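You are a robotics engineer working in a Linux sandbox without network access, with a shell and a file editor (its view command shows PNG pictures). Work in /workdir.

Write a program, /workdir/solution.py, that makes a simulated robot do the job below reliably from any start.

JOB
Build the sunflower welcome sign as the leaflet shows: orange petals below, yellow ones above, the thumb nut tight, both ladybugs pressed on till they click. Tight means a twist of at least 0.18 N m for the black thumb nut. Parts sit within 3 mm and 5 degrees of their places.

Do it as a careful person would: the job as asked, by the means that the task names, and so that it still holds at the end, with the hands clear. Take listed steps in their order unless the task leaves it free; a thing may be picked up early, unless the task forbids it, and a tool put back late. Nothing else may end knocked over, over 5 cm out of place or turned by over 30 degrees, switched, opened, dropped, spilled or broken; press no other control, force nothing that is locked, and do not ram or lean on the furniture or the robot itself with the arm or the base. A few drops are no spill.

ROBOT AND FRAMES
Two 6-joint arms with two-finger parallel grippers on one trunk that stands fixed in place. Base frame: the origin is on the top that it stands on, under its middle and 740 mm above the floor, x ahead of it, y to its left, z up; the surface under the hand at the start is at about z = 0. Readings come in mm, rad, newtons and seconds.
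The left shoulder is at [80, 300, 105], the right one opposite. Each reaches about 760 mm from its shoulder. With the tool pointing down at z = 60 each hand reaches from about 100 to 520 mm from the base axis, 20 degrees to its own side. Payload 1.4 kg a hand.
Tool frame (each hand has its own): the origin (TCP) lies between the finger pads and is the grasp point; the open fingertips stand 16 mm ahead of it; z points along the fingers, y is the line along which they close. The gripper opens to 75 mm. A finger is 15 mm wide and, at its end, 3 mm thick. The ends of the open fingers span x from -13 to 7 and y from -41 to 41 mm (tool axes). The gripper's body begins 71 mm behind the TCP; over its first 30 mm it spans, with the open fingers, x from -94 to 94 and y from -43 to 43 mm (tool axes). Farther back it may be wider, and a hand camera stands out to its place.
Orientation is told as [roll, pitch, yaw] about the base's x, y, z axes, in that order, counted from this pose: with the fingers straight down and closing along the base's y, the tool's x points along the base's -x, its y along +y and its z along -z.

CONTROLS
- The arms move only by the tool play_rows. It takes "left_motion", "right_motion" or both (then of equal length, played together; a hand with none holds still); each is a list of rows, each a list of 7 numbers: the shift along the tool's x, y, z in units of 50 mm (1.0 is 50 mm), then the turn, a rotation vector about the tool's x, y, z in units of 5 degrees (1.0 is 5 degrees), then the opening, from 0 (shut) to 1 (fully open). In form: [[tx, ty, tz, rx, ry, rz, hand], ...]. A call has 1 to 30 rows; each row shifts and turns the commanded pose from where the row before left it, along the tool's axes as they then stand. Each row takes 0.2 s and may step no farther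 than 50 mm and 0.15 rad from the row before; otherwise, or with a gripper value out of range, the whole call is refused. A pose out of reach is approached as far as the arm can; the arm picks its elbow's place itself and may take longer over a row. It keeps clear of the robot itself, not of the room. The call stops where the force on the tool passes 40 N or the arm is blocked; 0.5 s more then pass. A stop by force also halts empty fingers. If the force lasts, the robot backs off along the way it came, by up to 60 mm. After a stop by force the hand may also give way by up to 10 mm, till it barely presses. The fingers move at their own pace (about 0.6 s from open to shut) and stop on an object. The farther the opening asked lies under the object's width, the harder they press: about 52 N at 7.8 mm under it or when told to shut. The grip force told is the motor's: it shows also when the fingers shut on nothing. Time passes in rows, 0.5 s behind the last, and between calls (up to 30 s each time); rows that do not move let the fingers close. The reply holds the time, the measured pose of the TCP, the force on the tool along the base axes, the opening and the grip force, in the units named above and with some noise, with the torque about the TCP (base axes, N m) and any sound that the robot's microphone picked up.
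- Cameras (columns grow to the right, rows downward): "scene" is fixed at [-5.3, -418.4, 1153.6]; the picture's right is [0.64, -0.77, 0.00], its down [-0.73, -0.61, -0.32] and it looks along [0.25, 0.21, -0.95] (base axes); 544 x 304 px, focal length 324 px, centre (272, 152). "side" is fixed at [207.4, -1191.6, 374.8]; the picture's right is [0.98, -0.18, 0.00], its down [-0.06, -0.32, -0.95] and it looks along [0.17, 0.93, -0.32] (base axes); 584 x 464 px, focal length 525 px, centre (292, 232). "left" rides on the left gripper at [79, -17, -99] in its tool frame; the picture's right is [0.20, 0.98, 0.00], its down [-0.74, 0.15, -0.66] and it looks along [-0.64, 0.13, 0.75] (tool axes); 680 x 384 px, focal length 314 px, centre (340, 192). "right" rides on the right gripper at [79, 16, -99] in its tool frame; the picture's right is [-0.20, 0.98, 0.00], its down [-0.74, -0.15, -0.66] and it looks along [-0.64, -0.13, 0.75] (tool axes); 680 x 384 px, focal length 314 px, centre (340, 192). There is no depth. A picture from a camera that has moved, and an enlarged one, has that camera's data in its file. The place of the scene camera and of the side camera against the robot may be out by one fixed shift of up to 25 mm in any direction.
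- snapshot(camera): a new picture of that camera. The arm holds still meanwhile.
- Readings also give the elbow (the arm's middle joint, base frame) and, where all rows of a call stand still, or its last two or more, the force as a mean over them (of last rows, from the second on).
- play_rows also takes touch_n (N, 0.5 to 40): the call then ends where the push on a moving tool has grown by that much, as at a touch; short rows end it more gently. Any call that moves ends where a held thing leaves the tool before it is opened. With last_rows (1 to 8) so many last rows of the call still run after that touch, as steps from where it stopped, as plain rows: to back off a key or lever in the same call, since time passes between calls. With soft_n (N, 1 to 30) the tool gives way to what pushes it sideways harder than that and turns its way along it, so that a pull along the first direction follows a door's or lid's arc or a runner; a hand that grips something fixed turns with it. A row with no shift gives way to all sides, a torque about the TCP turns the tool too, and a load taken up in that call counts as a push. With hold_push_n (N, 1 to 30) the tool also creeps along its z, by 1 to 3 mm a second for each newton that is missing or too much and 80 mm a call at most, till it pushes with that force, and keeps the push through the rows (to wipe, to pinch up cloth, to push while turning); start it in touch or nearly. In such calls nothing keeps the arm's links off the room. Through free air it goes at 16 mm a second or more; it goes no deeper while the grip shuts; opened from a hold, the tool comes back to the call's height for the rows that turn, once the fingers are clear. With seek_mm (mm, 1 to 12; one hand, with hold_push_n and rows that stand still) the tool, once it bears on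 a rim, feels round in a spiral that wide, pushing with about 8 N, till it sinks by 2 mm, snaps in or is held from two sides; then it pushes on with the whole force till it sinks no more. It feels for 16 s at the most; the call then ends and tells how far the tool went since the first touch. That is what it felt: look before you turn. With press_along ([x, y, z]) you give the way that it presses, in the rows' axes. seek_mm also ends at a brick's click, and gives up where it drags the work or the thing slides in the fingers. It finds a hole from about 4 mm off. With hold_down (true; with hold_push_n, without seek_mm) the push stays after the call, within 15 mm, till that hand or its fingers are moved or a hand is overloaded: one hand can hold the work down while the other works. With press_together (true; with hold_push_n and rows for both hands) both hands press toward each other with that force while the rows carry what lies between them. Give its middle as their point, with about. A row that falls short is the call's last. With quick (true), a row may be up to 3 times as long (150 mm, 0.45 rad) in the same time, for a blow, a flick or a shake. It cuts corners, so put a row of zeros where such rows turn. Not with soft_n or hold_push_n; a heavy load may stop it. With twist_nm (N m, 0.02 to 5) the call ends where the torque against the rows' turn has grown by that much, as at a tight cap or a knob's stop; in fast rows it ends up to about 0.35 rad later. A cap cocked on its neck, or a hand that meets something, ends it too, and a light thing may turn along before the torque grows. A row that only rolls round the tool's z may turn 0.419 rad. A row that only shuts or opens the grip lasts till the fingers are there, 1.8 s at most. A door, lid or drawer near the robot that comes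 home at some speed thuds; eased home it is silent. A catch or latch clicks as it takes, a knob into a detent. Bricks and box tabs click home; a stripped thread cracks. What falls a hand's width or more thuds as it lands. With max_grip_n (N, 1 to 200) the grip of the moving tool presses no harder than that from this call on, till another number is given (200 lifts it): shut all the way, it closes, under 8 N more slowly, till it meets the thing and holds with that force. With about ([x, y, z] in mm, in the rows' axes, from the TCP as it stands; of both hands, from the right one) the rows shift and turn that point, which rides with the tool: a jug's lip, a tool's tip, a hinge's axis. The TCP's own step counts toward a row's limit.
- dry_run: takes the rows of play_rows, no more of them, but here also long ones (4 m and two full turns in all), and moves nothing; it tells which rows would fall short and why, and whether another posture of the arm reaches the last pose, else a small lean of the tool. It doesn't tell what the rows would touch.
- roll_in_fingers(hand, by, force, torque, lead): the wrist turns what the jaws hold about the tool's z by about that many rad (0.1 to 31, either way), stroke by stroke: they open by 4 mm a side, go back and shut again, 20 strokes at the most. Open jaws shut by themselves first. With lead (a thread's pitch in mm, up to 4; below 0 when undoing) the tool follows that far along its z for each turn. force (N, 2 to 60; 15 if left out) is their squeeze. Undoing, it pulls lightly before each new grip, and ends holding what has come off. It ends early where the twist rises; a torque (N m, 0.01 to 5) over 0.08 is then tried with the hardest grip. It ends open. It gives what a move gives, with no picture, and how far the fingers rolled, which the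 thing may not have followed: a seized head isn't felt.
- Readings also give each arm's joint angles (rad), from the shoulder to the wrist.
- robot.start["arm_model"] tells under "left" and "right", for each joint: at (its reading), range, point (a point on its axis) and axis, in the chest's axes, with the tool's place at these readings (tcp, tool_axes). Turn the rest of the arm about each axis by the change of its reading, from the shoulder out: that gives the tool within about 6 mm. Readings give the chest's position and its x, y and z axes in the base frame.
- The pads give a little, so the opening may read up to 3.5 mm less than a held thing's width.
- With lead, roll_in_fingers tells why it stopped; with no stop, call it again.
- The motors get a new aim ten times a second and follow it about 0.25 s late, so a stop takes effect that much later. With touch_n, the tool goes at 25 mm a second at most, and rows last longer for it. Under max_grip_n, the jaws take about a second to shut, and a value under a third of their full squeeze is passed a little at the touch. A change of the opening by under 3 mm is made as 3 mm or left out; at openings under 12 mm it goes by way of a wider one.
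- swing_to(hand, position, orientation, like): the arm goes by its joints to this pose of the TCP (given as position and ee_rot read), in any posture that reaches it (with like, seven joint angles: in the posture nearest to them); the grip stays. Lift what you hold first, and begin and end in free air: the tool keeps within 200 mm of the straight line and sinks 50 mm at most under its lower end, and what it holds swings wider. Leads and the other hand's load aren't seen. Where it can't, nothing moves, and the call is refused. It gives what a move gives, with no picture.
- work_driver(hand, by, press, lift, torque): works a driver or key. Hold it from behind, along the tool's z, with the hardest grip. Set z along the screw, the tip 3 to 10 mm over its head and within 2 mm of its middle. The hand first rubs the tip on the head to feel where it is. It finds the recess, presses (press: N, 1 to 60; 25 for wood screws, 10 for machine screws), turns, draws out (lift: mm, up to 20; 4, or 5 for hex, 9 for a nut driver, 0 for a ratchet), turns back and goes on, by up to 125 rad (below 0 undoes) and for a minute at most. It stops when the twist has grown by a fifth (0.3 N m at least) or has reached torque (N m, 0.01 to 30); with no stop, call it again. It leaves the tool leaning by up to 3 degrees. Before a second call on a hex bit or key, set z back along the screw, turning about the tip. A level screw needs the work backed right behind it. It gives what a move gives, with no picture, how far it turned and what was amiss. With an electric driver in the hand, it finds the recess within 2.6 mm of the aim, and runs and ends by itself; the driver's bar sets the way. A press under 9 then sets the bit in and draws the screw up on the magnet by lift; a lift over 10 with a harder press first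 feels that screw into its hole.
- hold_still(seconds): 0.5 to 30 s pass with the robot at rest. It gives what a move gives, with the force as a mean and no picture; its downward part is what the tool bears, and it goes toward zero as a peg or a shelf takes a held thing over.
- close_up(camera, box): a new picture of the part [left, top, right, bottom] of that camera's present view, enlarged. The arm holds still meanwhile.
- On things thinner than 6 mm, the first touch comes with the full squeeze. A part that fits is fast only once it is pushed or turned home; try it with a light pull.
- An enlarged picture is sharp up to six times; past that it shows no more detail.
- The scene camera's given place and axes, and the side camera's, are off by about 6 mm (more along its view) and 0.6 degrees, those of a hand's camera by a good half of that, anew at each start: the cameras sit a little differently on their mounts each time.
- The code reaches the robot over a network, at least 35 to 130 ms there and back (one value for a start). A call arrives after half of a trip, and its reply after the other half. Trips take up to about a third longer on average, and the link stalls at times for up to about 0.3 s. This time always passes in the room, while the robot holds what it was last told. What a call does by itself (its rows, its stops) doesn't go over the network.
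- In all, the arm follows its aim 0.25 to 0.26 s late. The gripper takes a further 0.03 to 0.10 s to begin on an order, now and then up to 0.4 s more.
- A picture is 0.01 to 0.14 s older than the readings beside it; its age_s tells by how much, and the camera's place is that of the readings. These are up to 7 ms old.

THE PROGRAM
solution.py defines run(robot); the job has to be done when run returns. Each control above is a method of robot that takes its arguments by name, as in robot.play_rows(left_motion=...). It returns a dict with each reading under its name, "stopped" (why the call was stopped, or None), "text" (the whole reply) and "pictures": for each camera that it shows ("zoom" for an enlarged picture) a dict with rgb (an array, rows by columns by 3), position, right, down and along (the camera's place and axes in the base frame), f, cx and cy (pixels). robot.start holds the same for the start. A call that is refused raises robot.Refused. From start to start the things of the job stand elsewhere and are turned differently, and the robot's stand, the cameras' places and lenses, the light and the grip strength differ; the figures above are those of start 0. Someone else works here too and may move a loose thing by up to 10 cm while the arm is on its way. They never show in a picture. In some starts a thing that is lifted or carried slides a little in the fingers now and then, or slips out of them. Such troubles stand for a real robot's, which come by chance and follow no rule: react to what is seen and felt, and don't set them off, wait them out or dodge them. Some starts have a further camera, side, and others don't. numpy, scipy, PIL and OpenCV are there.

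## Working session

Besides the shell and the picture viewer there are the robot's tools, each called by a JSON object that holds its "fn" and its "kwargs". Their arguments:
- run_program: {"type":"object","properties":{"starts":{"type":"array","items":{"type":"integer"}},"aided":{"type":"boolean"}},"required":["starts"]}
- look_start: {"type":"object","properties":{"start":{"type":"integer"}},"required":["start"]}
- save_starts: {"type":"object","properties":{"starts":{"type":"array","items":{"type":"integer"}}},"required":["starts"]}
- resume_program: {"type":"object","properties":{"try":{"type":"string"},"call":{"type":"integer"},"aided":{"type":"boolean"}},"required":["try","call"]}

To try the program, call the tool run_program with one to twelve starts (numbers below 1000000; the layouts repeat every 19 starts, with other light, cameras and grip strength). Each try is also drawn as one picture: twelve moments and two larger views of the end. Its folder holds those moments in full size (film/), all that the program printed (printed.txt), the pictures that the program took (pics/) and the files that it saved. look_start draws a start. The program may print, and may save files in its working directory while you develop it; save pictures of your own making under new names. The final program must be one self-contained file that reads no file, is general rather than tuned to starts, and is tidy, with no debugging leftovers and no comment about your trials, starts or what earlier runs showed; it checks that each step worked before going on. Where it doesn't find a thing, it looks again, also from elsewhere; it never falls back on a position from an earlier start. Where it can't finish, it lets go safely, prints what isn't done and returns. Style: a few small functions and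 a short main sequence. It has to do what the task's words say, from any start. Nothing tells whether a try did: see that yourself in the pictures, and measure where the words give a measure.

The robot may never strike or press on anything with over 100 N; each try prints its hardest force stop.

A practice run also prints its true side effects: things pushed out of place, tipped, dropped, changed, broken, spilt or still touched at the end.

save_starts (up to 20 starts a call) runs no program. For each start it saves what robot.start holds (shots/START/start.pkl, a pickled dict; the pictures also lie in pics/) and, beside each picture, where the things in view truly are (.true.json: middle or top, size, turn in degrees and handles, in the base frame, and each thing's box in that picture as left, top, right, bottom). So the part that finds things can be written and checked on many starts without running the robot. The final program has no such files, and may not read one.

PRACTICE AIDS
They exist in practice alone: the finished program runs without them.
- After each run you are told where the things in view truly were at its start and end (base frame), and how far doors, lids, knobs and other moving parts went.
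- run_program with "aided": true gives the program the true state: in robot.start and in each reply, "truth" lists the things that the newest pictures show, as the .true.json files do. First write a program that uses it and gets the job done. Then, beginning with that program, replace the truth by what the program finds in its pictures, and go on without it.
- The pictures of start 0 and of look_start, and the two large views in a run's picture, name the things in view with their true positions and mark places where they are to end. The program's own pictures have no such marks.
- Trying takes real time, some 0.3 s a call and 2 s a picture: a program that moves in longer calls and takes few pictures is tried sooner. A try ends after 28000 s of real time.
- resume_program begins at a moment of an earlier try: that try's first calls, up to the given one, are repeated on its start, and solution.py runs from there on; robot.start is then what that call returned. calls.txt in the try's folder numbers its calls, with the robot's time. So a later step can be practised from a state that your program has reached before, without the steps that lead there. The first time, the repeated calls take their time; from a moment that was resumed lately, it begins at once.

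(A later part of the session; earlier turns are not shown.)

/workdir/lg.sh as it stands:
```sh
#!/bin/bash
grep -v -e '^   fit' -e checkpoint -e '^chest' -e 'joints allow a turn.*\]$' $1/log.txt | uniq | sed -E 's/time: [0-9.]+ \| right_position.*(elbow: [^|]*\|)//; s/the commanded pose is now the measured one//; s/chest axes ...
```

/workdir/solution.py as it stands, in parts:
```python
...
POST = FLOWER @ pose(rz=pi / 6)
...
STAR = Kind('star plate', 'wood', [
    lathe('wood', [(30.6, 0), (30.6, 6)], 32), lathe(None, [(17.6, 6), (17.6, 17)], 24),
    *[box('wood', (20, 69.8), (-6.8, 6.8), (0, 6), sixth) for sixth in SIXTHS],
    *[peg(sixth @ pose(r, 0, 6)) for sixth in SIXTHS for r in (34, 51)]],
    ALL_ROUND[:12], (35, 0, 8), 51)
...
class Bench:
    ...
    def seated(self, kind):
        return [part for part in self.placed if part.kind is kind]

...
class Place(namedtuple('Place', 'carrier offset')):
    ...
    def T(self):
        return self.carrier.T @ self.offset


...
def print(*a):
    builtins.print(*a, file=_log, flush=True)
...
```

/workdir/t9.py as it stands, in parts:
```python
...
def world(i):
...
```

```bash
cd /workdir; awk '/DONE seed disc/{f=1} f' runs/033_start63/log.txt | grep -v -e '^   fit' -e checkp | cut -c1-220 | head -80
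```

```text
DONE seed disc 1 1578.9
thumb nut right cost 1.4 [ 432. -354.   -0.    0.    0.] r 376 grip [ 0.  0.  3.  0. 90.] open 43 t 1578.9
    width 30.6 grip [-0. -1.  5.  0. 90.]
  seat [ 274. -156.   72.    0.   29.] grip [-1. -1.  5.  0. 90.] 0.92 t 1607.0
    lined [-0.6  0.1  8.2  0.   0.2 -0.1] 0.77 [ 0.  7.  1. -0. -2. -2.]
      sink [-1.1 -0.8  4.5  0.  -0.3 -0. ] [-1.4, -0.4, 1.7] 1626.2
      sink [-0.5 -0.3  4.6  0.1 -0.6 -0.1] [1.1, -0.3, 2.6] 1634.2
      sink [-0.1 -0.1  4.2  0.2 -0.8 -0.1] [0.9, -0.1, 3.1] 1642.2
      sink [-0.1  0.9  4.2  0.1 -0.7  0.1] [-0.4, -0.6, 1.7] 1650.2
      sink [-0.5 -1.5  4.2 -0.2 -0.7 -0.1] [-1.7, 0.6, 1.8] 1658.3
      sink [-0.9  0.7 -1.  -0.1  0.2  0.1] [0.4, 0.9, 0.0] 1668.7
    down True [ 0.6 -0.2 -1.  -0.1  0.2  0.8] [0.4, 0.9, 0.0]
    sits 1.5 [-0.3 -0.4  0.6  2.1  1.2 -0. ] 0.83 213
DONE thumb nut 1 1674.1
    stroke False 31 {'twist_nm': 0.12} J6 -1.67 1.55 T [0.14, -0.21, 0.05] nut [ 0.1 -0.  72.1] 0.7 [ 272. -212.   -0.    0.  -91.] 1698.4
    stroke False 31 {'twist_nm': 0.12} J6 -1.67 1.56 T [0.07, 0.1, 0.03] nut [ 0.1  0.  71.7] 0.78 [ 272. -212.   -0.    0.  -91.] 1729.6
    stroke False 31 {'twist_nm': 0.12} J6 -1.66 1.57 T [-0.01, 0.02, 0.05] nut [ 0.1  0.1 71.1] 0.8 [ 272. -211.   -0.    0.  -91.] 1760.9
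    stroke False 31 {'twist_nm': 0.12} J6 -1.66 1.56 T [-0.07, 0.18, 0.04] nut [ 0.2 -0.1 70.3] 0.68 [ 272. -211.   -0.    0.  -91.] 1792.1
    STOP 1819.1 stopped in row 9 (right hand): the torque grew by the amount asked; the commanded pose is now the measured one tool [ 273. -154.   68.    1.   91.] q [ 0.74  0.08  1.9   1.11  1.56 -0.9 ] F [-1.7, 1.8, 1.
    stroke True 31 {'twist_nm': 0.12} J6 -1.67 -0.91 T [0.07, -0.23, 0.07] nut [ 0.3 -0.1 69.7] 0.68 [ 272. -211.   -0.    0.  -91.] 1819.9
DONE screwing the nut down 1821.3
    stroke False 31 {'twist_nm': 0.25} J6 -0.23 0.15 T [-0.17, -0.07, 0.04] nut [ 0.4 -0.1 69.6] 0.74 [ 271. -212.   -0.    0.  -91.] 1843.2
    stroke False 31 {'twist_nm': 0.25} J6 -0.23 0.15 T [0.02, -0.05, 0.07] nut [ 0.6 -0.1 69.5] 0.67 [ 271. -212.   -0.    0.  -91.] 1866.7
    stroke False 31 {'twist_nm': 0.25} J6 -0.23 0.14 T [0.12, -0.11, 0.07] nut [ 0.7 -0.1 69.6] 0.7 [ 271. -212.   -0.    0.  -91.] 1890.4
    stroke False 31 {'twist_nm': 0.25} J6 -0.23 0.15 T [-0.12, -0.11, 0.02] nut [ 0.5 -0.1 69.7] 0.65 [ 271. -212.   -0.    0.  -91.] 1914.2
    stroke False 31 {'twist_nm': 0.25} J6 -0.23 0.15 T [0.08, -0.09, 0.03] nut [ 0.6  0.  69.6] 0.71 [ 271. -211.   -0.    0.  -91.] 1938.3
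    stroke False 31 {'twist_nm': 0.25} J6 -0.23 0.15 T [-0.1, -0.17, 0.04] nut [ 0.7  0.1 69.4] 0.74 [ 270. -211.   -0.    0.  -91.] 1961.7
    stroke False 31 {'twist_nm': 0.25} J6 -0.23 0.15 T [0.2, -0.01, 0.06] nut [ 0.6  0.1 69.3] 0.65 [ 270. -211.   -0.    0.  -91.] 1985.3
    stroke False 31 {'twist_nm': 0.25} J6 -0.23 0.15 T [0.0, -0.21, 0.08] nut [ 0.8  0.2 69.2] 0.74 [ 270. -211.   -0.    0.  -91.] 2008.7
    stroke False 31 {'twist_nm': 0.25} J6 -0.23 0.15 T [0.0, -0.05, 0.06] nut [ 0.8  0.2 69.2] 0.82 [ 270. -211.   -0.    0.  -91.] 2032.9
    stroke False 31 {'twist_nm': 0.25} J6 -0.23 0.15 T [-0.05, -0.07, 0.03] nut [ 0.7  0.2 69.2] 0.76 [ 269. -211.   -0.    0.  -91.] 2056.2
    stroke False 31 {'twist_nm': 0.25} J6 -0.23 0.15 T [0.02, 0.02, 0.05] nut [ 0.8  0.1 69.1] 0.75 [ 269. -211.   -0.    0.  -91.] 2079.6
    stroke False 31 {'twist_nm': 0.25} J6 -0.23 0.15 T [0.07, -0.06, 0.08] nut [ 0.7  0.1 68.9] 0.75 [ 269. -210.   -0.    0.  -91.] 2102.8
    stroke False 31 {'twist_nm': 0.25} J6 -0.23 0.15 T [-0.04, -0.12, 0.04] nut [ 0.7  0.2 68.8] 0.72 [ 269. -210.   -0.    0.  -91.] 2126.8
    stroke False 31 {'twist_nm': 0.25} J6 -0.23 0.15 T [-0.09, -0.17, 0.03] nut [ 0.7  0.1 68.7] 0.69 [ 269. -210.   -0.    0.  -91.] 2150.5
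    stroke False 31 {'twist_nm': 0.25} J6 -0.23 0.15 T [0.11, -0.11, 0.07] nut [ 0.6  0.1 68.7] 0.75 [ 269. -210.   -0.    0.  -91.] 2174.1
    stroke False 31 {'twist_nm': 0.25} J6 -0.23 0.15 T [-0.13, -0.06, 0.07] nut [ 0.7  0.2 68.7] 0.74 [ 269. -210.   -0.    0.  -91.] 2197.6
    stroke False 31 {'twist_nm': 0.25} J6 -0.23 0.15 T [0.02, 0.0, 0.08] nut [ 0.7  0.2 68.5] 0.71 [ 268. -210.   -0.    0.  -91.] 2220.9
    stroke False 31 {'twist_nm': 0.25} J6 -0.23 0.15 T [0.22, -0.06, 0.06] nut [ 0.7  0.1 68.6] 0.67 [ 268. -209.   -0.    0.  -91.] 2244.2
    stroke False 31 {'twist_nm': 0.25} J6 -0.23 0.16 T [-0.32, -0.21, 0.04] nut [ 0.7  0.2 68.5] 0.77 [ 268. -209.   -0.    0.  -91.] 2267.6
    stroke False 31 {'twist_nm': 0.25} J6 -0.23 0.15 T [0.38, -0.05, 0.06] nut [ 0.6  0.1 68.2] 0.75 [ 268. -209.   -0.    0.  -91.] 2291.2
    stroke False 31 {'twist_nm': 0.25} J6 -0.23 0.15 T [0.21, 0.04, 0.08] nut [ 0.5  0.1 68.2] 0.79 [ 268. -209.   -0.    0.  -91.] 2314.7
    stroke False 31 {'twist_nm': 0.25} J6 -0.23 0.15 T [0.07, -0.19, 0.05] nut [ 0.6  0.1 68.2] 0.75 [ 267. -208.   -0.    0.  -91.] 2338.0
    stroke False 31 {'twist_nm': 0.25} J6 -0.23 0.15 T [0.19, -0.17, 0.08] nut [ 0.7  0.2 68.2] 0.8 [ 267. -208.   -0.    0.  -91.] 2361.2
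    stroke False 31 {'twist_nm': 0.25} J6 -0.23 0.15 T [-0.09, -0.16, 0.08] nut [ 0.7  0.1 68. ] 0.73 [ 267. -208.   -0.    0.  -91.] 2384.7
    stroke False 31 {'twist_nm': 0.25} J6 -0.23 0.15 T [0.08, -0.17, 0.05] nut [ 0.7  0.1 68. ] 0.8 [ 267. -208.   -0.    0.  -91.] 2407.9
    stroke False 31 {'twist_nm': 0.25} J6 -0.23 0.15 T [-0.13, -0.23, 0.06] nut [ 0.7  0.1 68.1] 0.7 [ 267. -208.   -0.    0.  -91.] 2431.2
    stroke False 31 {'twist_nm': 0.25} J6 -0.23 0.15 T [-0.09, -0.09, 0.07] nut [ 0.7  0.2 68. ] 0.77 [ 267. -208.   -0.    0.  -91.] 2454.4
    stroke False 31 {'twist_nm': 0.25} J6 -0.23 0.15 T [0.43, 0.08, 0.07] nut [ 0.7  0.2 67.8] 0.75 [ 266. -207.   -0.    0.  -91.] 2477.9
    stroke False 31 {'twist_nm': 0.25} J6 -0.23 0.15 T [-0.01, -0.12, 0.04] nut [ 0.7  0.2 67.7] 0.79 [ 266. -207.   -0.    0.  -91.] 2501.4
    stroke False 31 {'twist_nm': 0.25} J6 -0.23 0.15 T [0.08, -0.31, 0.04] nut [ 0.8  0.  67.5] 0.76 [ 266. -207.   -0.    0.  -91.] 2524.8
    stroke False 31 {'twist_nm': 0.25} J6 -0.23 0.15 T [0.12, -0.17, 0.03] nut [ 0.8 -0.  67.6] 0.76 [ 266. -207.   -0.    0.  -91.] 2548.1
    stroke False 31 {'twist_nm': 0.25} J6 -0.23 0.15 T [0.21, -0.15, 0.08] nut [ 0.8  0.  67.8] 0.81 [ 265. -207.   -0.    0.  -90.] 2571.7
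    stroke False 31 {'twist_nm': 0.25} J6 -0.23 0.15 T [-0.06, -0.06, 0.04] nut [ 0.8  0.  67.7] 0.76 [ 265. -206.   -0.    0.  -90.] 2595.2
    stroke False 31 {'twist_nm': 0.25} J6 -0.23 0.15 T [0.27, -0.14, 0.08] nut [ 0.8  0.  67.6] 0.79 [ 265. -206.   -0.    0.  -90.] 2618.5
    stroke False 31 {'twist_nm': 0.25} J6 -0.23 0.15 T [0.23, -0.12, 0.08] nut [ 0.8  0.  67.6] 0.72 [ 265. -206.   -0.    0.  -90.] 2641.7
    stroke False 31 {'twist_nm': 0.25} J6 -0.23 0.15 T [0.03, -0.14, 0.05] nut [ 0.9  0.1 67.4] 0.75 [ 265. -206.   -0.    0.  -90.] 2665.1
    stroke False 31 {'twist_nm': 0.25} J6 -0.23 0.15 T [0.05, -0.01, 0.1] nut [ 0.9 -0.  67.3] 0.73 [ 265. -206.   -0.    0.  -90.] 2688.6
    stroke False 31 {'twist_nm': 0.25} J6 -0.23 0.15 T [-0.02, -0.07, 0.06] nut [ 0.9 -0.1 67.4] 0.72 [ 264. -205.   -0.    0.  -90.] 2711.9
    stroke False 31 {'twist_nm': 0.25} J6 -0.23 0.15 T [0.19, -0.01, 0.07] nut [ 0.9 -0.1 67.5] 0.81 [ 264. -205.   -0.    0.  -90.] 2735.3
    stroke False 31 {'twist_nm': 0.25} J6 -0.23 0.15 T [0.21, -0.11, 0.05] nut [ 0.9 -0.1 67.5] 0.68 [ 264. -205.   -0.    0.  -90.] 2758.8
    stroke False 31 {'twist_nm': 0.25} J6 -0.23 0.15 T [-0.11, -0.11, 0.04] nut [ 0.9 -0.1 67.2] 0.75 [ 264. -205.   -0.    0.  -90.] 2782.3
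    stroke False 31 {'twist_nm': 0.25} J6 -0.23 0.15 T [-0.18, -0.1, 0.06] nut [ 0.9 -0.1 67.3] 0.72 [ 263. -204.   -0.    0.  -90.] 2805.5
    stroke False 31 {'twist_nm': 0.25} J6 -0.23 0.16 T [-0.19, -0.11, 0.07] nut [ 0.9 -0.1 67.2] 0.79 [ 263. -204.   -0.    0.  -90.] 2828.8
Trying again: the fingers did not get the nut
    stroke False 31 {'twist_nm': 0.25} J6 -0.23 0.15 T [0.32, -0.01, 0.12] nut [ 1.  -0.1 67.1] 0.74 [ 263. -204.   -0.    0.  -90.] 2870.5
CLEAR True
```

```bash
cd /workdir; export OMP_NUM_THREADS=1; cat > t49.py <<'EOF'
import sys; from ds import *
g=world('solution.py'); globals().update({k:v for k,v in g.items() if k not in('load','ck','pictures','run','G','print')})
for run in sorted(glob.glob(f'runs/{sys.argv[1]}_*')):
    out=[]; last=-1
    for c in cks(run):
        b=ck(g,f'{run}/ck{c}.pkl'); s=b.seated(STAR)
        if s and len(b.placed)!=last:
            last=len(b.placed); t=inv(b.board.T@POST)@s[0].T
            out.append(f'{(np.degrees(np.arctan2(t[1,0],t[0,0]))+30)%60-30:+.1f}')
    print(run[5:],' '.join(out))
EOF
python t49.py 033; python t49.py 031
```

```text
033_start57 -0.0 +0.3 +0.2 +0.1 +0.4 -0.0 +0.2 +0.1 +0.2 -0.4 -0.2 -0.5 -0.5
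033_start58 +0.0 +0.5 +0.5 +0.9 +0.8 +0.9 +1.0 +0.9 +0.9 -0.0 -0.1 +0.0 -0.2
033_start59 +0.0 +0.2 -0.4 -0.4 -0.9 -1.4 -0.3 -0.3 -0.3 -0.8 -0.8 -0.8 -0.9
033_start60 +0.0 +0.6 +1.3 +5.5 +5.3 +5.3 +5.4 +5.3 +5.2 +4.9 +4.6 +4.6 +4.7
033_start62 +0.0 -0.5 +1.2 +1.2 +0.7 +0.5 +0.5 +0.5 +0.5 -0.7 -0.5 -0.6 -0.7
033_start63 +0.0 -0.4 -0.6 +0.2 +0.1 +0.3 +1.0 +0.8 +0.6
033_start66 +0.0 -0.9 +0.6 +0.7 -0.1 -0.7 -0.3 -0.4 -0.4 -1.5 -1.5 -1.5 -1.4
033_start67 +0.0 -0.1 +0.2 +0.1 +0.1 -0.0 +0.2 +0.2 +0.4 -0.6 -0.6 -0.6 -0.5
033_start68 +0.0 -0.7 -0.5 -0.2 -0.2 -0.2 -0.6 -0.6 -0.5 -0.3 -0.3 -0.6 -0.7
033_start71 
033_start72 +0.0 +0.1 -2.6 -2.4 -2.3 -2.4 -2.4 -2.4 -2.4 -2.1 -2.1 -2.4 -2.4
033_start74 +0.0 +0.0 +0.5 +0.3 +0.9 +1.5 +1.7 +1.6 +1.7 +1.2 +1.4 +1.3 +1.3
031_start39 +0.0 +0.5 +1.0 +0.8 +1.3 +1.8 +1.6 +1.6 +1.6 +1.3 +1.1
031_start42 +0.0 -0.0 +0.0 +0.2 +0.3 +0.2 +0.1 +0.2 +0.5 +0.1 -0.1 +0.0 +0.1
031_start45 +0.0 +0.5 +0.6 +2.1 +2.7 +3.1 +3.3 +3.3 +3.3 +3.5 +3.1 +3.1 +3.1
031_start46 +0.0 +0.4 +1.0 +1.2 +0.7 +0.7 +0.3 +0.3 +0.4 +0.1 +0.1 +0.1 +0.2
031_start49 -0.0 +0.3 -1.1 -0.6 -0.3 -0.5 -1.2 -1.3 -1.2 -1.2 -1.2
031_start50 +0.0 +0.8 -0.6 -0.1 +0.2 -1.1 +0.0 -0.1 +0.1 -1.1 -1.3 -1.2 -1.4
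031_start51 +0.0 +1.1 -0.7 +0.2 +1.3 +2.0 +2.3 +2.2 +2.2 +2.4 +2.4 +2.1 +1.9
031_start52 
031_start53 -0.0 +1.0 +0.4 +0.7 +0.7 +0.0 -1.4 -1.1 -1.1 -0.9 -0.9
031_start54 +0.0 +0.4 -0.5 -0.4 -1.0 -0.8 -0.7 -0.6 -0.6 -0.9 -0.9 -1.0 -0.8
031_start55 +0.0 -3.1 -4.2 -4.2 -4.0 -5.0 -5.1 -5.0 -5.0 -5.5 -5.1 -5.3
031_start56 +0.0 +0.1 -0.9 -0.7 +0.6 +0.8 +0.9 +0.9 +0.9 -0.4 -0.7 -0.2 -0.2
```

```bash
cd /workdir; for d in runs/033_* runs/031_*; do echo -n "${d:5} "; awk '/stroke/{match($0,/nut \[[^]]*\]/); s=substr($0,RSTART,RLENGTH); gsub(/[][]/," ",s); n=split(s,a," "); match($0,/J6 [^T]*/); j=substr($0,RSTART+3,RLENGTH-4); split(j,b," "); printf "%s%s(%.1f) ", a[n], ($2=="True"?"*":""), b[2]-b[1]} /DONE screw/{printf "| "}' $d/log.txt | cut -c1-230; echo; done
```

```text
033_start57 72.4(3.1) 72.1(3.1) 71.6(3.1) 71.(3.1) 70.3(3.1) 69.8(3.1) 69.4(3.1) 68.9(3.1) 68.5(3.1) 68.1(3.1) 67.4*(1.8) | 66.5(0.3) 66.3*(0.2) 

033_start58 72.3(3.1) 72.2(3.2) 71.5(3.1) 71.1(3.1) 70.3(3.2) 69.6(3.2) 69.3(3.1) 68.8(3.1) 68.2(3.1) 68.1(3.1) 67.4*(1.6) | 66.6(0.3) 66.3(0.3) 66.*(0.0) 

033_start59 72.5(3.3) 72.1(3.3) 71.7(3.2) 71.2(3.2) 70.8(3.2) 70.1(3.2) 69.7(3.2) 69.3(3.2) 68.6(3.2) 68.2(3.2) 67.7*(1.7) | 66.6(0.4) 66.3*(0.3) 

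033_start60 72.9(3.3) 72.1(3.3) 72.3(3.3) 71.7(3.3) 71.3(3.3) 70.8(3.3) 70.6(3.3) 69.5(3.3) 68.6(3.3) 68.4(3.3) 66.9*(1.7) | 66.2(0.4) 65.9*(0.3) 

033_start62 72.4(3.2) 71.9(3.2) 71.5(3.2) 71.(3.2) 70.3(3.2) 69.9(3.2) 69.6(3.2) 69.2(3.2) 68.8(3.2) 68.2(3.2) 67.7*(1.7) | 66.2(0.3) 65.8*(0.2) 

033_start63 72.1(3.2) 71.7(3.2) 71.1(3.2) 70.3(3.2) 69.7*(0.8) | 69.6(0.4) 69.5(0.4) 69.6(0.4) 69.7(0.4) 69.6(0.4) 69.4(0.4) 69.3(0.4) 69.2(0.4) 69.2(0.4) 69.2(0.4) 69.1(0.4) 68.9(0.4) 68.8(0.4) 68.7(0.4) 68.7(0.4) 68.7(0.4) 68.5(0.4) 68.6(0.

033_start66 72.5(3.3) 72.(3.3) 71.6(3.3) 71.1(3.3) 70.7(3.3) 70.2(3.3) 69.6(3.3) 69.2(3.3) 68.8(3.3) 68.1(3.3) 67.6*(1.8) | 66.2(0.4) 65.9(0.4) 66.*(0.0) 

033_start67 72.3(3.2) 72.2(3.2) 71.7(3.2) 71.2(3.2) 70.6(3.2) 70.4(3.2) 70.(3.2) 69.2(3.2) 68.7(3.2) 68.3(3.2) 67.8*(1.7) | 66.(0.4) 65.7*(0.3) 

033_start68 72.6(3.3) 71.8(3.3) 71.3(3.3) 70.8(3.3) 70.5(3.3) 70.(3.3) 69.4(3.3) 68.8(3.3) 68.1(3.3) 68.(3.3) 67.5*(1.8) | 66.(0.4) 65.9*(0.1) 

033_start71 
033_start72 72.5(3.2) 71.8(3.2) 71.2(3.2) 70.7(3.2) 70.3(3.2) 69.8(3.2) 69.5(3.2) 69.2(3.2) 68.7(3.2) 68.(3.2) 67.5*(1.5) | 66.3(0.3) 66.*(0.1) 

033_start74 72.4(3.2) 72.6(3.2) 72.(3.2) 71.5(3.2) 71.(3.2) 70.1(3.2) 70.1(3.2) 69.1(3.2) 68.6(3.2) 68.4(3.2) 68.*(1.6) | 66.6(0.3) 66.3*(0.2) 

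031_start39 72.3(3.2) 71.6(3.2) 71.2(3.2) 70.5(3.2) 70.(3.2) 69.4(3.2) 68.8(3.2) 68.3(3.2) 68.(3.1) 67.5(3.2) 67.2*(1.5) | 66.5(0.4) 66.3*(0.3) 

031_start42 72.(3.2) 71.5(3.2) 71.1(3.2) 70.8(3.2) 70.2(3.2) 69.4(3.2) 69.(3.2) 68.3(3.2) 67.9(3.2) 67.3(3.2) 66.7*(1.7) | 65.7(0.3) 65.7*(0.1) 

031_start45 71.9(3.3) 71.4(3.3) 70.9(3.3) 70.3(3.3) 69.6(3.3) 69.(3.3) 68.5(3.3) 68.(3.3) 67.5(3.3) 67.(3.3) 66.5*(1.7) | 66.(0.4) 65.8*(0.2) 

031_start46 72.1(3.2) 71.6(3.2) 71.(3.2) 70.5(3.2) 69.9(3.2) 69.3(3.2) 68.7(3.2) 68.2(3.2) 67.5(3.2) 67.1(3.2) 66.6*(1.6) | 66.(0.3) 65.9*(0.1) 

031_start49 72.2(3.3) 71.6(3.3) 70.8(3.3) 70.3(3.3) 69.9(3.3) 69.4(3.3) 68.9(3.3) 68.5(3.3) 67.8(3.3) 67.4(3.3) 66.9*(1.8) | 65.8(0.4) 65.6*(0.3) 

031_start50 72.4(3.2) 71.8(3.2) 71.1(3.2) 70.5(3.2) 69.9(3.2) 69.3(3.2) 68.6(3.2) 68.2(3.2) 67.5(3.2) 67.(3.2) 66.4*(1.6) | 65.9(0.3) 65.7(0.3) 65.9*(0.2) 

031_start51 72.1(3.2) 71.7(3.2) 71.1(3.2) 70.5(3.2) 70.1(3.3) 69.4(3.2) 68.9(3.2) 68.4(3.2) 67.8(3.2) 67.2(3.2) 66.7*(1.6) | 66.2(0.4) 66.*(0.1) 

031_start52 
031_start53 72.1(3.2) 71.7(3.2) 71.(3.2) 70.6(3.2) 70.(3.2) 69.3(3.2) 68.7(3.2) 68.2(3.2) 67.7(3.2) 67.1(3.2) 66.6*(1.5) | 65.8(0.4) 65.7*(0.1) 

031_start54 72.3(3.2) 71.9(3.2) 71.4(3.2) 70.8*(3.2) 70.(3.2) 69.6(3.2) 69.(3.2) 68.4(3.2) 68.(3.2) 67.3(3.2) 66.9*(1.8) | 66.1(0.3) 66.*(0.1) 

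031_start55 72.7(3.2) 72.6(3.2) 71.6(3.2) 71.1(3.2) 69.8(3.2) 69.6(3.2) 69.1(3.2) 68.3(3.2) 67.8(3.2) 67.3(3.2) 67.*(1.7) | 66.(0.3) 65.8*(0.2) 

031_start56 72.3(3.3) 71.8(3.3) 71.4(3.3) 70.9(3.3) 70.2(3.3) 69.7(3.3) 69.1(3.3) 68.6(3.3) 68.(3.3) 67.5(3.3) 66.8*(1.8) | 66.1(0.4) 65.8*(0.3) 
```

```bash
cd /workdir; ls -ld --time-style=full-iso runs/033_*/ck2.pkl runs/033_*/printed.txt runs/033_*/film.png | awk '{print $7, $9}' | sed 's/\.[0-9]* / /' | sort | tr '\n' ';'; echo; ./lg.sh runs/033_start63 260 | grep -B6 -A6 'force on the tool' | head -40; ./lg.sh runs/033_start60 150 | awk '/DONE yellow petal 2/{f=1} /DONE yellow petal 3/{f=0} f'
```

```text
00:00:00 runs/033_start57/film.png;00:00:00 runs/033_start58/film.png;00:00:00 runs/033_start59/film.png;00:00:00 runs/033_start60/film.png;00:00:00 runs/033_start62/film.png;00:00:00 runs/033_start63/film.png;00:00:00 runs/033_start66/film.png;00:00:00 runs/033_start67/film.png;00:00:00 runs/033_start68/film.png;00:00:00 runs/033_start71/film.png;00:00:00 runs/033_start72/film.png;00:00:00 runs/033_start74/film.png;12:04:48 runs/033_start59/ck2.pkl;12:04:48 runs/033_start63/ck2.pkl;12:04:48 runs/033_start68/ck2.pkl;12:04:48 runs/033_start72/ck2.pkl;12:05:32 runs/033_start57/ck2.pkl;12:05:32 runs/033_start67/ck2.pkl;12:05:33 runs/033_start58/ck2.pkl;12:05:35 runs/033_start66/ck2.pkl;12:06:12 runs/033_start71/ck2.pkl;12:06:14 runs/033_start62/ck2.pkl;12:06:17 runs/033_start74/ck2.pkl;12:06:20 runs/033_start60/ck2.pkl;13:07:43 runs/033_start71/printed.txt;13:26:47 runs/033_start74/printed.txt;13:32:05 runs/033_start60/printed.txt;13:32:13 runs/033_start57/printed.txt;13:32:50 runs/033_start67/printed.txt;13:33:58 runs/033_start66/printed.txt;13:34:27 runs/033_start68/printed.txt;13:34:59 runs/033_start62/printed.txt;13:35:10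 runs/033_start58/printed.txt;13:35:51 runs/033_start72/printed.txt;13:42:26 runs/033_start59/printed.txt;14:00:24 runs/033_start63/printed.txt;
 lined [ 1. -0.2 11.2 -0.1 0.4 0.1] 0.96 [ 1. 6. -3. 2. 0. -2.]
 sink [ 0.6 -0.1 -0.3 -0.1 0.2 -0.2] [0.8, 0.2, 1.3] 438.8
 down True [ 0.6 -0.1 -0.3 -0.1 0.2 -0.2] [0.8, 0.2, 1.3]
 sits 1.5 [ 0.5 -0.2 -0.4 0.9 0.3 -0.2] 1.0 408
DONE orange petal 4 444.3
orange petal right cost 4.2 [503. 33. 0. 0. 39.] r 554 grip [-3. 0. 4. 23. 0.] open 56 t 444.3
 STOP 471.7 stopped in row 7 (right hand): the force on the tool passed its limit at 40 N (the readings are from after the stop); tool [505. 33. 3. 23. 37.] q [ 0.65 1.02 0.71 0.94 1.56 -0.04] F [-1.3, -1.1, 1.0] e
Trying again: stopped in row 7 (right hand): the force on the tool passed its limit at 40 N (the readings are from after the stop); 
orange petal right cost 4.6 [507. 35. 0. 0. 37.] r 558 grip [-3. 0. 4. 32. 0.] open 56 t 475.6
 width 43.9 grip [-4. 0. 5. 31. -0.]
 seat [273. -85. 16. 0. 89.] grip [-4. -0. 5. 31. -0.] 0.98 t 500.6
 lined [-0.6 0.3 13.9 -0.2 -0. -0. ] 0.98 [-2. 2. 4. 2. 3. -3.]
 sink [ 1.1 0. -0.2 -0.1 -0.2 0.1] [-0.6, -0.8, 0.7] 529.0
 down True [ 1.1 0. -0.2 -0.1 -0.2 0.1] [-0.6, -0.8, 0.7]
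DONE yellow petal 2 829.4
yellow petal left cost 1.9 [486. 293. -0. 0. 105.] r 425 grip [-5. 0. 3. 9. 0.] open 56 t 829.4
 width 43.8 grip [-5. 0. 3. 9. -0.]
 seat [364. -13. 33. 0. 61.] grip [-6. -0. 2. 8. 0.] 0.96 t 861.8
 lined [ 0.1 -1.4 15. 0.1 0.1 -1.2] 0.94 [-1. 4. 0. 3. 3. -3.]
 sink [-0.7 0.2 0.7 -0.2 0.4 -0.1] [-0.2, -0.1, 0.0] 894.9
 down True [-0.7 0.2 0.7 -0.2 0.4 -0.1] [-0.2, -0.1, 0.0]
 sits 1.0 [-0.3 -0.4 0.3 0.1 -0.2 -0.6] 0.86 358
```

```bash
cd /workdir; wc -l src/*.py; cat mk.sh; cat src/g_run.py; cat src/f_do.py
```

```text
   246 src/a_shapes.py
   356 src/b_vision.py
   276 src/c_arm.py
   276 src/d_bench.py
   125 src/dbg.py
    17 src/e_full.py
   201 src/e_job.py
    19 src/e_test.py
    41 src/e_x1.py
    22 src/e_x2.py
    99 src/e_x3.py
     9 src/e_x4.py
    59 src/e_x5.py
    30 src/e_x6.py
   309 src/f_do.py
    32 src/g_run.py
     1 src/keys.py
  2118 total
#!/bin/bash
cd /workdir
for f in a_shapes b_vision c_arm d_bench e_job f_do g_run; do cat src/$f.py; echo; echo; done > solution.py
cat "$@" >> solution.py
python -c "import ast;ast.parse(open('solution.py').read())"
def clear_hands(bench):
    """Lays down whatever is still held, and parks both arms."""
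    for arm in bench.arms:
        if arm.held:
            put_down(bench, arm, choose_place(bench, arm, []).T)
    for arm in bench.arms:
        bench.park(arm)
    return True


def tasks():
    """The name and the work of each task, in the leaflet's order."""
    yield 'finding the board', make_room
    for step in STEPS:
        kind, _, offsets = step
        for count in range(1, len(offsets) + 1):
            yield f'{kind.name} {count}', partial(add_part, step=step, count=count)
        if kind is NUT:
            yield 'screwing the nut down', partial(turn_nut, span=3.6, squeeze=15, torque=0.12)
            yield 'tightening the nut', partial(turn_nut, span=0.45, squeeze=200, torque=0.25)


def run(robot):
    bench, left = Bench(robot), dict(tasks())
    for name, task in tasks():
        if not persist(bench, task):
            break
        del left[name]
    bench.board_lost, bench.lost = False, None
    if not persist(bench, clear_hands, patience=4):
        left['clearing the hands'] = None
    print('Not done: ' + ', '.join(left) if left else 'The sign is built.')
# ---------------------------------------------------------------- handling the parts

def reach(bench, arm, before, tool):
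    """Brings the tool to the pose before, if it can go on from there to the other."""
    if apart(before, arm.tool(arm.q))[0] > 100:
        arm.error = pose()
    (first, second), ok = arm.solve(np.array([before, tool]), margin=0.04)
    if not ok.all():
        raise Setback('the pose is out of reach')
    if not bench.go(arm, first, second):
        arm.refused.append(second)
        raise Setback('the robot is in its own way')


def approach(bench, take):
    """Brings the hand before the part; gives the part as it is seen from there."""
    arm, kind, before = take.arm, take.part.kind, take.part.T
    tool = before @ take.grip
    arm.set_opening(take.opening)
    reach(bench, arm, tool @ BACK, pose(z=4) @ tool)
    arm.settle(tool @ BACK)
    bench.look(arm)
    if take.opening and take.part in bench.loose:       # only a tug may go by an earlier picture
        bench.loose.remove(take.part)
    for part in bench.strays or bench.loose:
        shift, turn = apart(before, part.T @ symmetries(kind))
        if part.kind is kind and part.support > 0.5 and shift.min() < 15 and turn.min() < 0.2:
            part.T = part.T @ symmetries(kind)[turn.argmin()]
            return part
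    bench.lost = take.part
    raise Setback(f'the {kind.name} is not where it was')


def pick(bench, take):
    """Takes a part and lifts it."""
    arm, part = take.arm, approach(bench, take)
    tool = part.T @ take.grip
    above = pose(z=4) @ tool @ pose(z=-11)
    if arm.room(arm.straight(pose(z=4) @ tool, 10), take.opening, bench.things()).min() < 0:
        raise Setback(f'something lies in the way to the {part.kind.name}')
    arm.settle(above, within=2.5)
    if (np.abs(twist(inv(above) @ arm.tool(arm.q))[:3]) > (9, (take.opening - part.kind.grip[0]) / 3, 9)).any():
        arm.refused.append(arm.solve(tool)[0])
        raise Setback(f'the hand does not get right above the {part.kind.name}')
    arm.glide(pose(z=2) @ tool, fade=FADE[3:])
    arm.settle(tool, 3, FADE[3:])
    arm.grip = inv(arm.tool(arm.q)) @ part.T
    arm.grip[1, 3] = inv(take.grip)[1, 3]
    (bench.strays or bench.loose).remove(part)
    arm.set_opening(0, max_grip_n=200)
    if not 0.65 * part.kind.grip[0] < arm.width < take.opening - 5:
        bench.lost = part
        raise Setback(f'the fingers did not get the {part.kind.name}')
    arm.held, part.tries = part, 0
    arm.lift()


def tug(bench, take):
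    """Draws a part over the table towards the arm, with the shut fingers laid on it."""
    arm, part = take.arm, approach(bench, take)
    tool = part.T @ take.grip
    arm.settle(tool, within=3)
    arm.glide(pose(z=3 - HOVER) @ tool)
    arm.play(arm.straight(pose(z=-5 - HOVER) @ pull(tool) @ tool, 5) - arm.sag)
    part.T, bench.strays = pull(tool) @ part.T, []
    arm.glide(pose(z=10) @ pull(tool) @ tool)
    arm.set_opening(75)
    arm.settle(pull(tool) @ tool @ BACK)
    bench.look(arm)


def let_go(arm):
    """Opens the fingers a little and draws them off."""
    arm.held = None
    arm.set_opening(arm.width + 9)
    arm.glide(arm.tool(arm.q) @ BACK, 8, FADE[-3:])


def look_at_load(bench, arm):
    """Measures the part in the fingers, also if it has turned or slid there; tells whether it shows."""
    part, grip = arm.held, arm.grip
    view = bench.look(arm)
    if part.support < 0.7:
        tool = arm.tool(arm.q)
        slide, pitch, turn = grid([-10, 0, 10], [0] if part.kind in SMALL else [-0.25, 0, 0.25],
                                  np.linspace(-0.7, 0.7, 5) if part.kind in BLADES else [0])
        trials = [part.T, *(tool @ pose(ry=pitch) @ grip @ pose(x=slide, rz=turn))]
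        guess = best_fit([view], part.kind, trials, bench.things(), 2 * in_fingers(part), (16, 8, 4, 2))
        if guess.support > max(0.55, part.support + 0.12 * (part.kind in SMALL)):
            part.support, arm.grip = guess.support, inv(tool) @ guess.T
        elif part.support <= 0.55:
            arm.grip = grip
        part.T = tool @ arm.grip
    return part.support > 0.55


def put_down(bench, arm, goal):
    """Lays the held part on the table."""
    part = arm.held
    reach(bench, arm, goal @ inv(arm.grip) @ BACK, pose(z=4) @ goal @ inv(arm.grip))
    arm.settle(goal @ inv(arm.grip) @ BACK)
    with suppress(Setback):
        look_at_load(bench, arm)
    if free_of(bench.things(), part.kind, goal) < 4:
        raise Setback('something lies where the part was to go')
    arm.glide(pose(z=-1) @ goal @ inv(arm.grip))
    if part.T[2, 3] > goal[2, 3] + 7:
        bench.shunned.append(Thing(part.kind, goal))
        arm.lift()
        raise Setback('the part does not get down to the table')
    part.T = pose(z=-goal[2, 3]) @ goal
    bench.loose.append(part)
    let_go(arm)


def line_up(bench, arm, place):
    """Brings the held part right above its pegs."""
    part, entry = arm.held, arm.held.kind.entry
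    for attempt, height in enumerate([entry + 15] + [entry + 4] * 3):
        arm.settle(place.T @ pose(z=height) @ inv(arm.grip))
        if not look_at_load(bench, arm):
            raise Setback(f'the {part.kind.name} does not show in the fingers')
        if bench.board.support < 0.5:
            bench.board_lost = True
            raise Setback('the board does not show')
        x, y, _, rx, ry, _ = twist(inv(place.T) @ part.T)
        if attempt and np.hypot(x, y) < 1.2 and np.hypot(rx, ry) < 0.02:
            return
    if apart(place.T @ pose(z=height), part.T)[0] > 4:
        arm.refused.append(arm.solve(place.T @ inv(arm.grip))[0])
        raise Setback(f'the {part.kind.name} does not get right above its place')


def sink(arm, goal):
    """Lowers the held part till it meets something; gives its height over the goal."""
    level = height = (inv(goal) @ arm.held.T)[2, 3]
    while level > -2 and height < level + 3.5:
        level = max(level - 9, -2)
        arm.glide(goal @ pose(z=level) @ inv(arm.grip), 2.5, FADE[-4:])
        height = (inv(goal) @ arm.held.T)[2, 3]
    return height


def lower(arm, goal):
    """Lowers the held part over its pegs. Where it meets their tips, it is lifted and tried
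    a little aside, along a spiral. Tells whether it is down."""
    entry = height = arm.held.kind.entry
    for k in range(12):
        aim = goal @ pose(rz=2.4 * k) @ pose(0.8 * np.sqrt(k), rz=0.015 * np.sin(1.7 * k) - 2.4 * k)
        if k:
            arm.settle(aim @ pose(z=min(height, entry + 2) + 3) @ inv(arm.grip))
        height = sink(arm, aim)
        if height < min(3.5, entry - 4.2):
            return True
    return False


def press_on(arm):
    """Presses the held ladybug on till it clicks."""
    for force in (20, 28, 34):
        if not arm.held.clicked:
            arm.press(force)
    if not arm.held.clicked:
        raise Setback('the ladybug does not click')


def misfit(part, place):
    """About how far the rim of a part lies from where it should."""
    step = twist(inv(place.T) @ part.T)
    return norm(step[:3]) + part.kind.solids[0].radius * norm(step[3:5] if len(part.kind.turns) == 1 else step[3:])


def admit(bench, places):
    """Counts the stray part to the sign if it sits in one of the places; tells whether it does."""
    for part in bench.strays:
        place = min(places, key=partial(misfit, part))
        if part.clicked if part.kind is BUG else part.support > 0.45 and misfit(part, place) < 5.5:
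            part.T, bench.strays = place.T, []
            bench.placed.append(part)
            place.carrier.riders.append(part)
            return True
    return False


def seat(bench, arm, place):
    """Puts the held part over its pegs, and checks that it sits there."""
    part = arm.held
    reach(bench, arm, place.T @ pose(z=part.kind.entry + 18) @ inv(arm.grip), place.T @ inv(arm.grip))
    part.goal, part.tries = place.T, part.tries + 1
    line_up(bench, arm, place)
    if not lower(arm, place.T):
        bench.unsettle(2, 0.01)
        raise Setback(f'the {part.kind.name} does not go down')
    if part.kind is BUG:
        press_on(arm)
    part.T, bench.strays, bench.lost = place.T, [part], part
    let_go(arm)
    bench.look(arm)
    if not admit(bench, [place]):
        raise Setback(f'the {part.kind.name} may not sit right')
    bench.lost = None


def add_part(bench, step, count):
    """Makes the next move towards so many parts of a step on the sign; tells whether they are there."""
    kind, places = step[0], open_places(bench, *step)
    holder = next((arm for arm in bench.arms if arm.held), None)
    if holder:
        look_at_load(bench, holder)
        place = choose_place(bench, holder, places)
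        if place.carrier is TABLE:
            put_down(bench, holder, place.T)
        else:
            seat(bench, holder, place)
    elif not admit(bench, places):
        take = choose_take(bench, kind, places)
        if take:
            (pick if take.opening else tug)(bench, take)
        else:
            bench.search(kind)
    return len(bench.seated(kind)) >= count


def make_room(bench):
    """Tells whether the flower's place is far enough from the arms' bases; else draws the board away by its post."""
    post, grips = bench.board.T @ POST, POST @ SIXTHS @ pose(z=40) @ TIP
    arm = min(bench.arms, key=lambda arm: arm.radius(post))
    if arm.radius(post) > 188:
        return True
    away = pose(*(post - arm.base)[:2, 3] * (210 / arm.radius(post) - 1))
    grip = grips[rate(bench, arm, bench.board.T @ grips, 40).argmin()]
    arm.set_opening(40)
    reach(bench, arm, bench.board.T @ grip @ BACK, bench.board.T @ grip)
    arm.settle(bench.board.T @ grip @ BACK)
    bench.look(arm)
    arm.settle(bench.board.T @ grip, within=2)
    arm.set_opening(0, max_grip_n=200)
    bench.board.T, bench.board_lost = away @ bench.board.T, True
    arm.glide(bench.board.T @ grip, 3, FADE[-3:])
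    let_go(arm)
    return False


def stroke(bench, arm, span):
    """Postures in which the open hand turns clockwise round the nut, by the span or as far as it can."""
    axis = bench.board.T @ FLOWER @ pose(z=69)
    turns = arm.bearing(axis) + np.linspace(span, -span, 31) / 2
    q, ok = arm.solve(pose(*axis[:3, 3], rz=turns) @ TIP, margin=0.1)
    ok &= arm.room(q, NUT_OPENING, bench.things()) > 1
    runs = np.split(np.arange(len(ok)), np.flatnonzero(np.diff(ok)) + 1)
    return q[max(runs, key=lambda run: ok[run].sum())] if ok.any() else q[:0]


def turn_nut(bench, span, squeeze, torque):
    """Gives the nut one stroke; tells whether it is down on the disc and took the torque (N m)."""
    arm = max(bench.arms, key=lambda arm: len(stroke(bench, arm, span)))
    arm.set_opening(NUT_OPENING)
    for height in (4, 0):
        path = stroke(bench, arm, span)
        if len(path) < 8:
            raise Setback('there is no room to turn the nut')
        start = arm.tool(path[0])
        if height:
            reach(bench, arm, pose(z=15) @ start, start)
        arm.settle(pose(z=height) @ start)
        if height:
            bench.look(arm)
    arm.set_opening(0, max_grip_n=squeeze)
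    if abs(arm.width - NUT.grip[0]) > 5:
        raise Setback('the fingers did not get the nut')
    stopped = arm.drive(path, twist_nm=torque)
    if not stopped:
        arm.anchor()
    arm.set_opening(NUT_OPENING)
    return stopped and bench.seated(NUT)[0].T[2, 3] < 70.5


def recover(bench):
    """Frees the hands from the work, and finds again whatever is in doubt."""
    for arm in bench.arms:
        if arm.held and (arm.width < 10 or arm.held.clicked):
            bench.lost, arm.held = arm.held, None
        if not arm.held and not arm.opening:
            arm.set_opening(max(arm.width + 9, 15))
        if bench.setbacks and arm.room(arm.q, arm.width, bench.things()) < 8:
            arm.lift(30)
    if bench.board_lost:
        bench.take_bearings()
    if bench.lost and bench.lost.clicked:
        bench.strays = [bench.lost]
    elif bench.lost:
        bench.hunt(bench.lost)
    bench.lost = None


def persist(bench, task, patience=15):
    """Works at a task till it tells that it is done, or the patience with setbacks ends; tells which."""
    bench.setbacks = 0
    for _ in range(3 * patience):
        try:
            recover(bench)
            if task(bench):
                return True
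        except (Setback, bench.robot.Refused) as setback:
            print('Trying again:', setback)
            bench.setbacks += 1
        if bench.setbacks == patience:
            break
    return False
```

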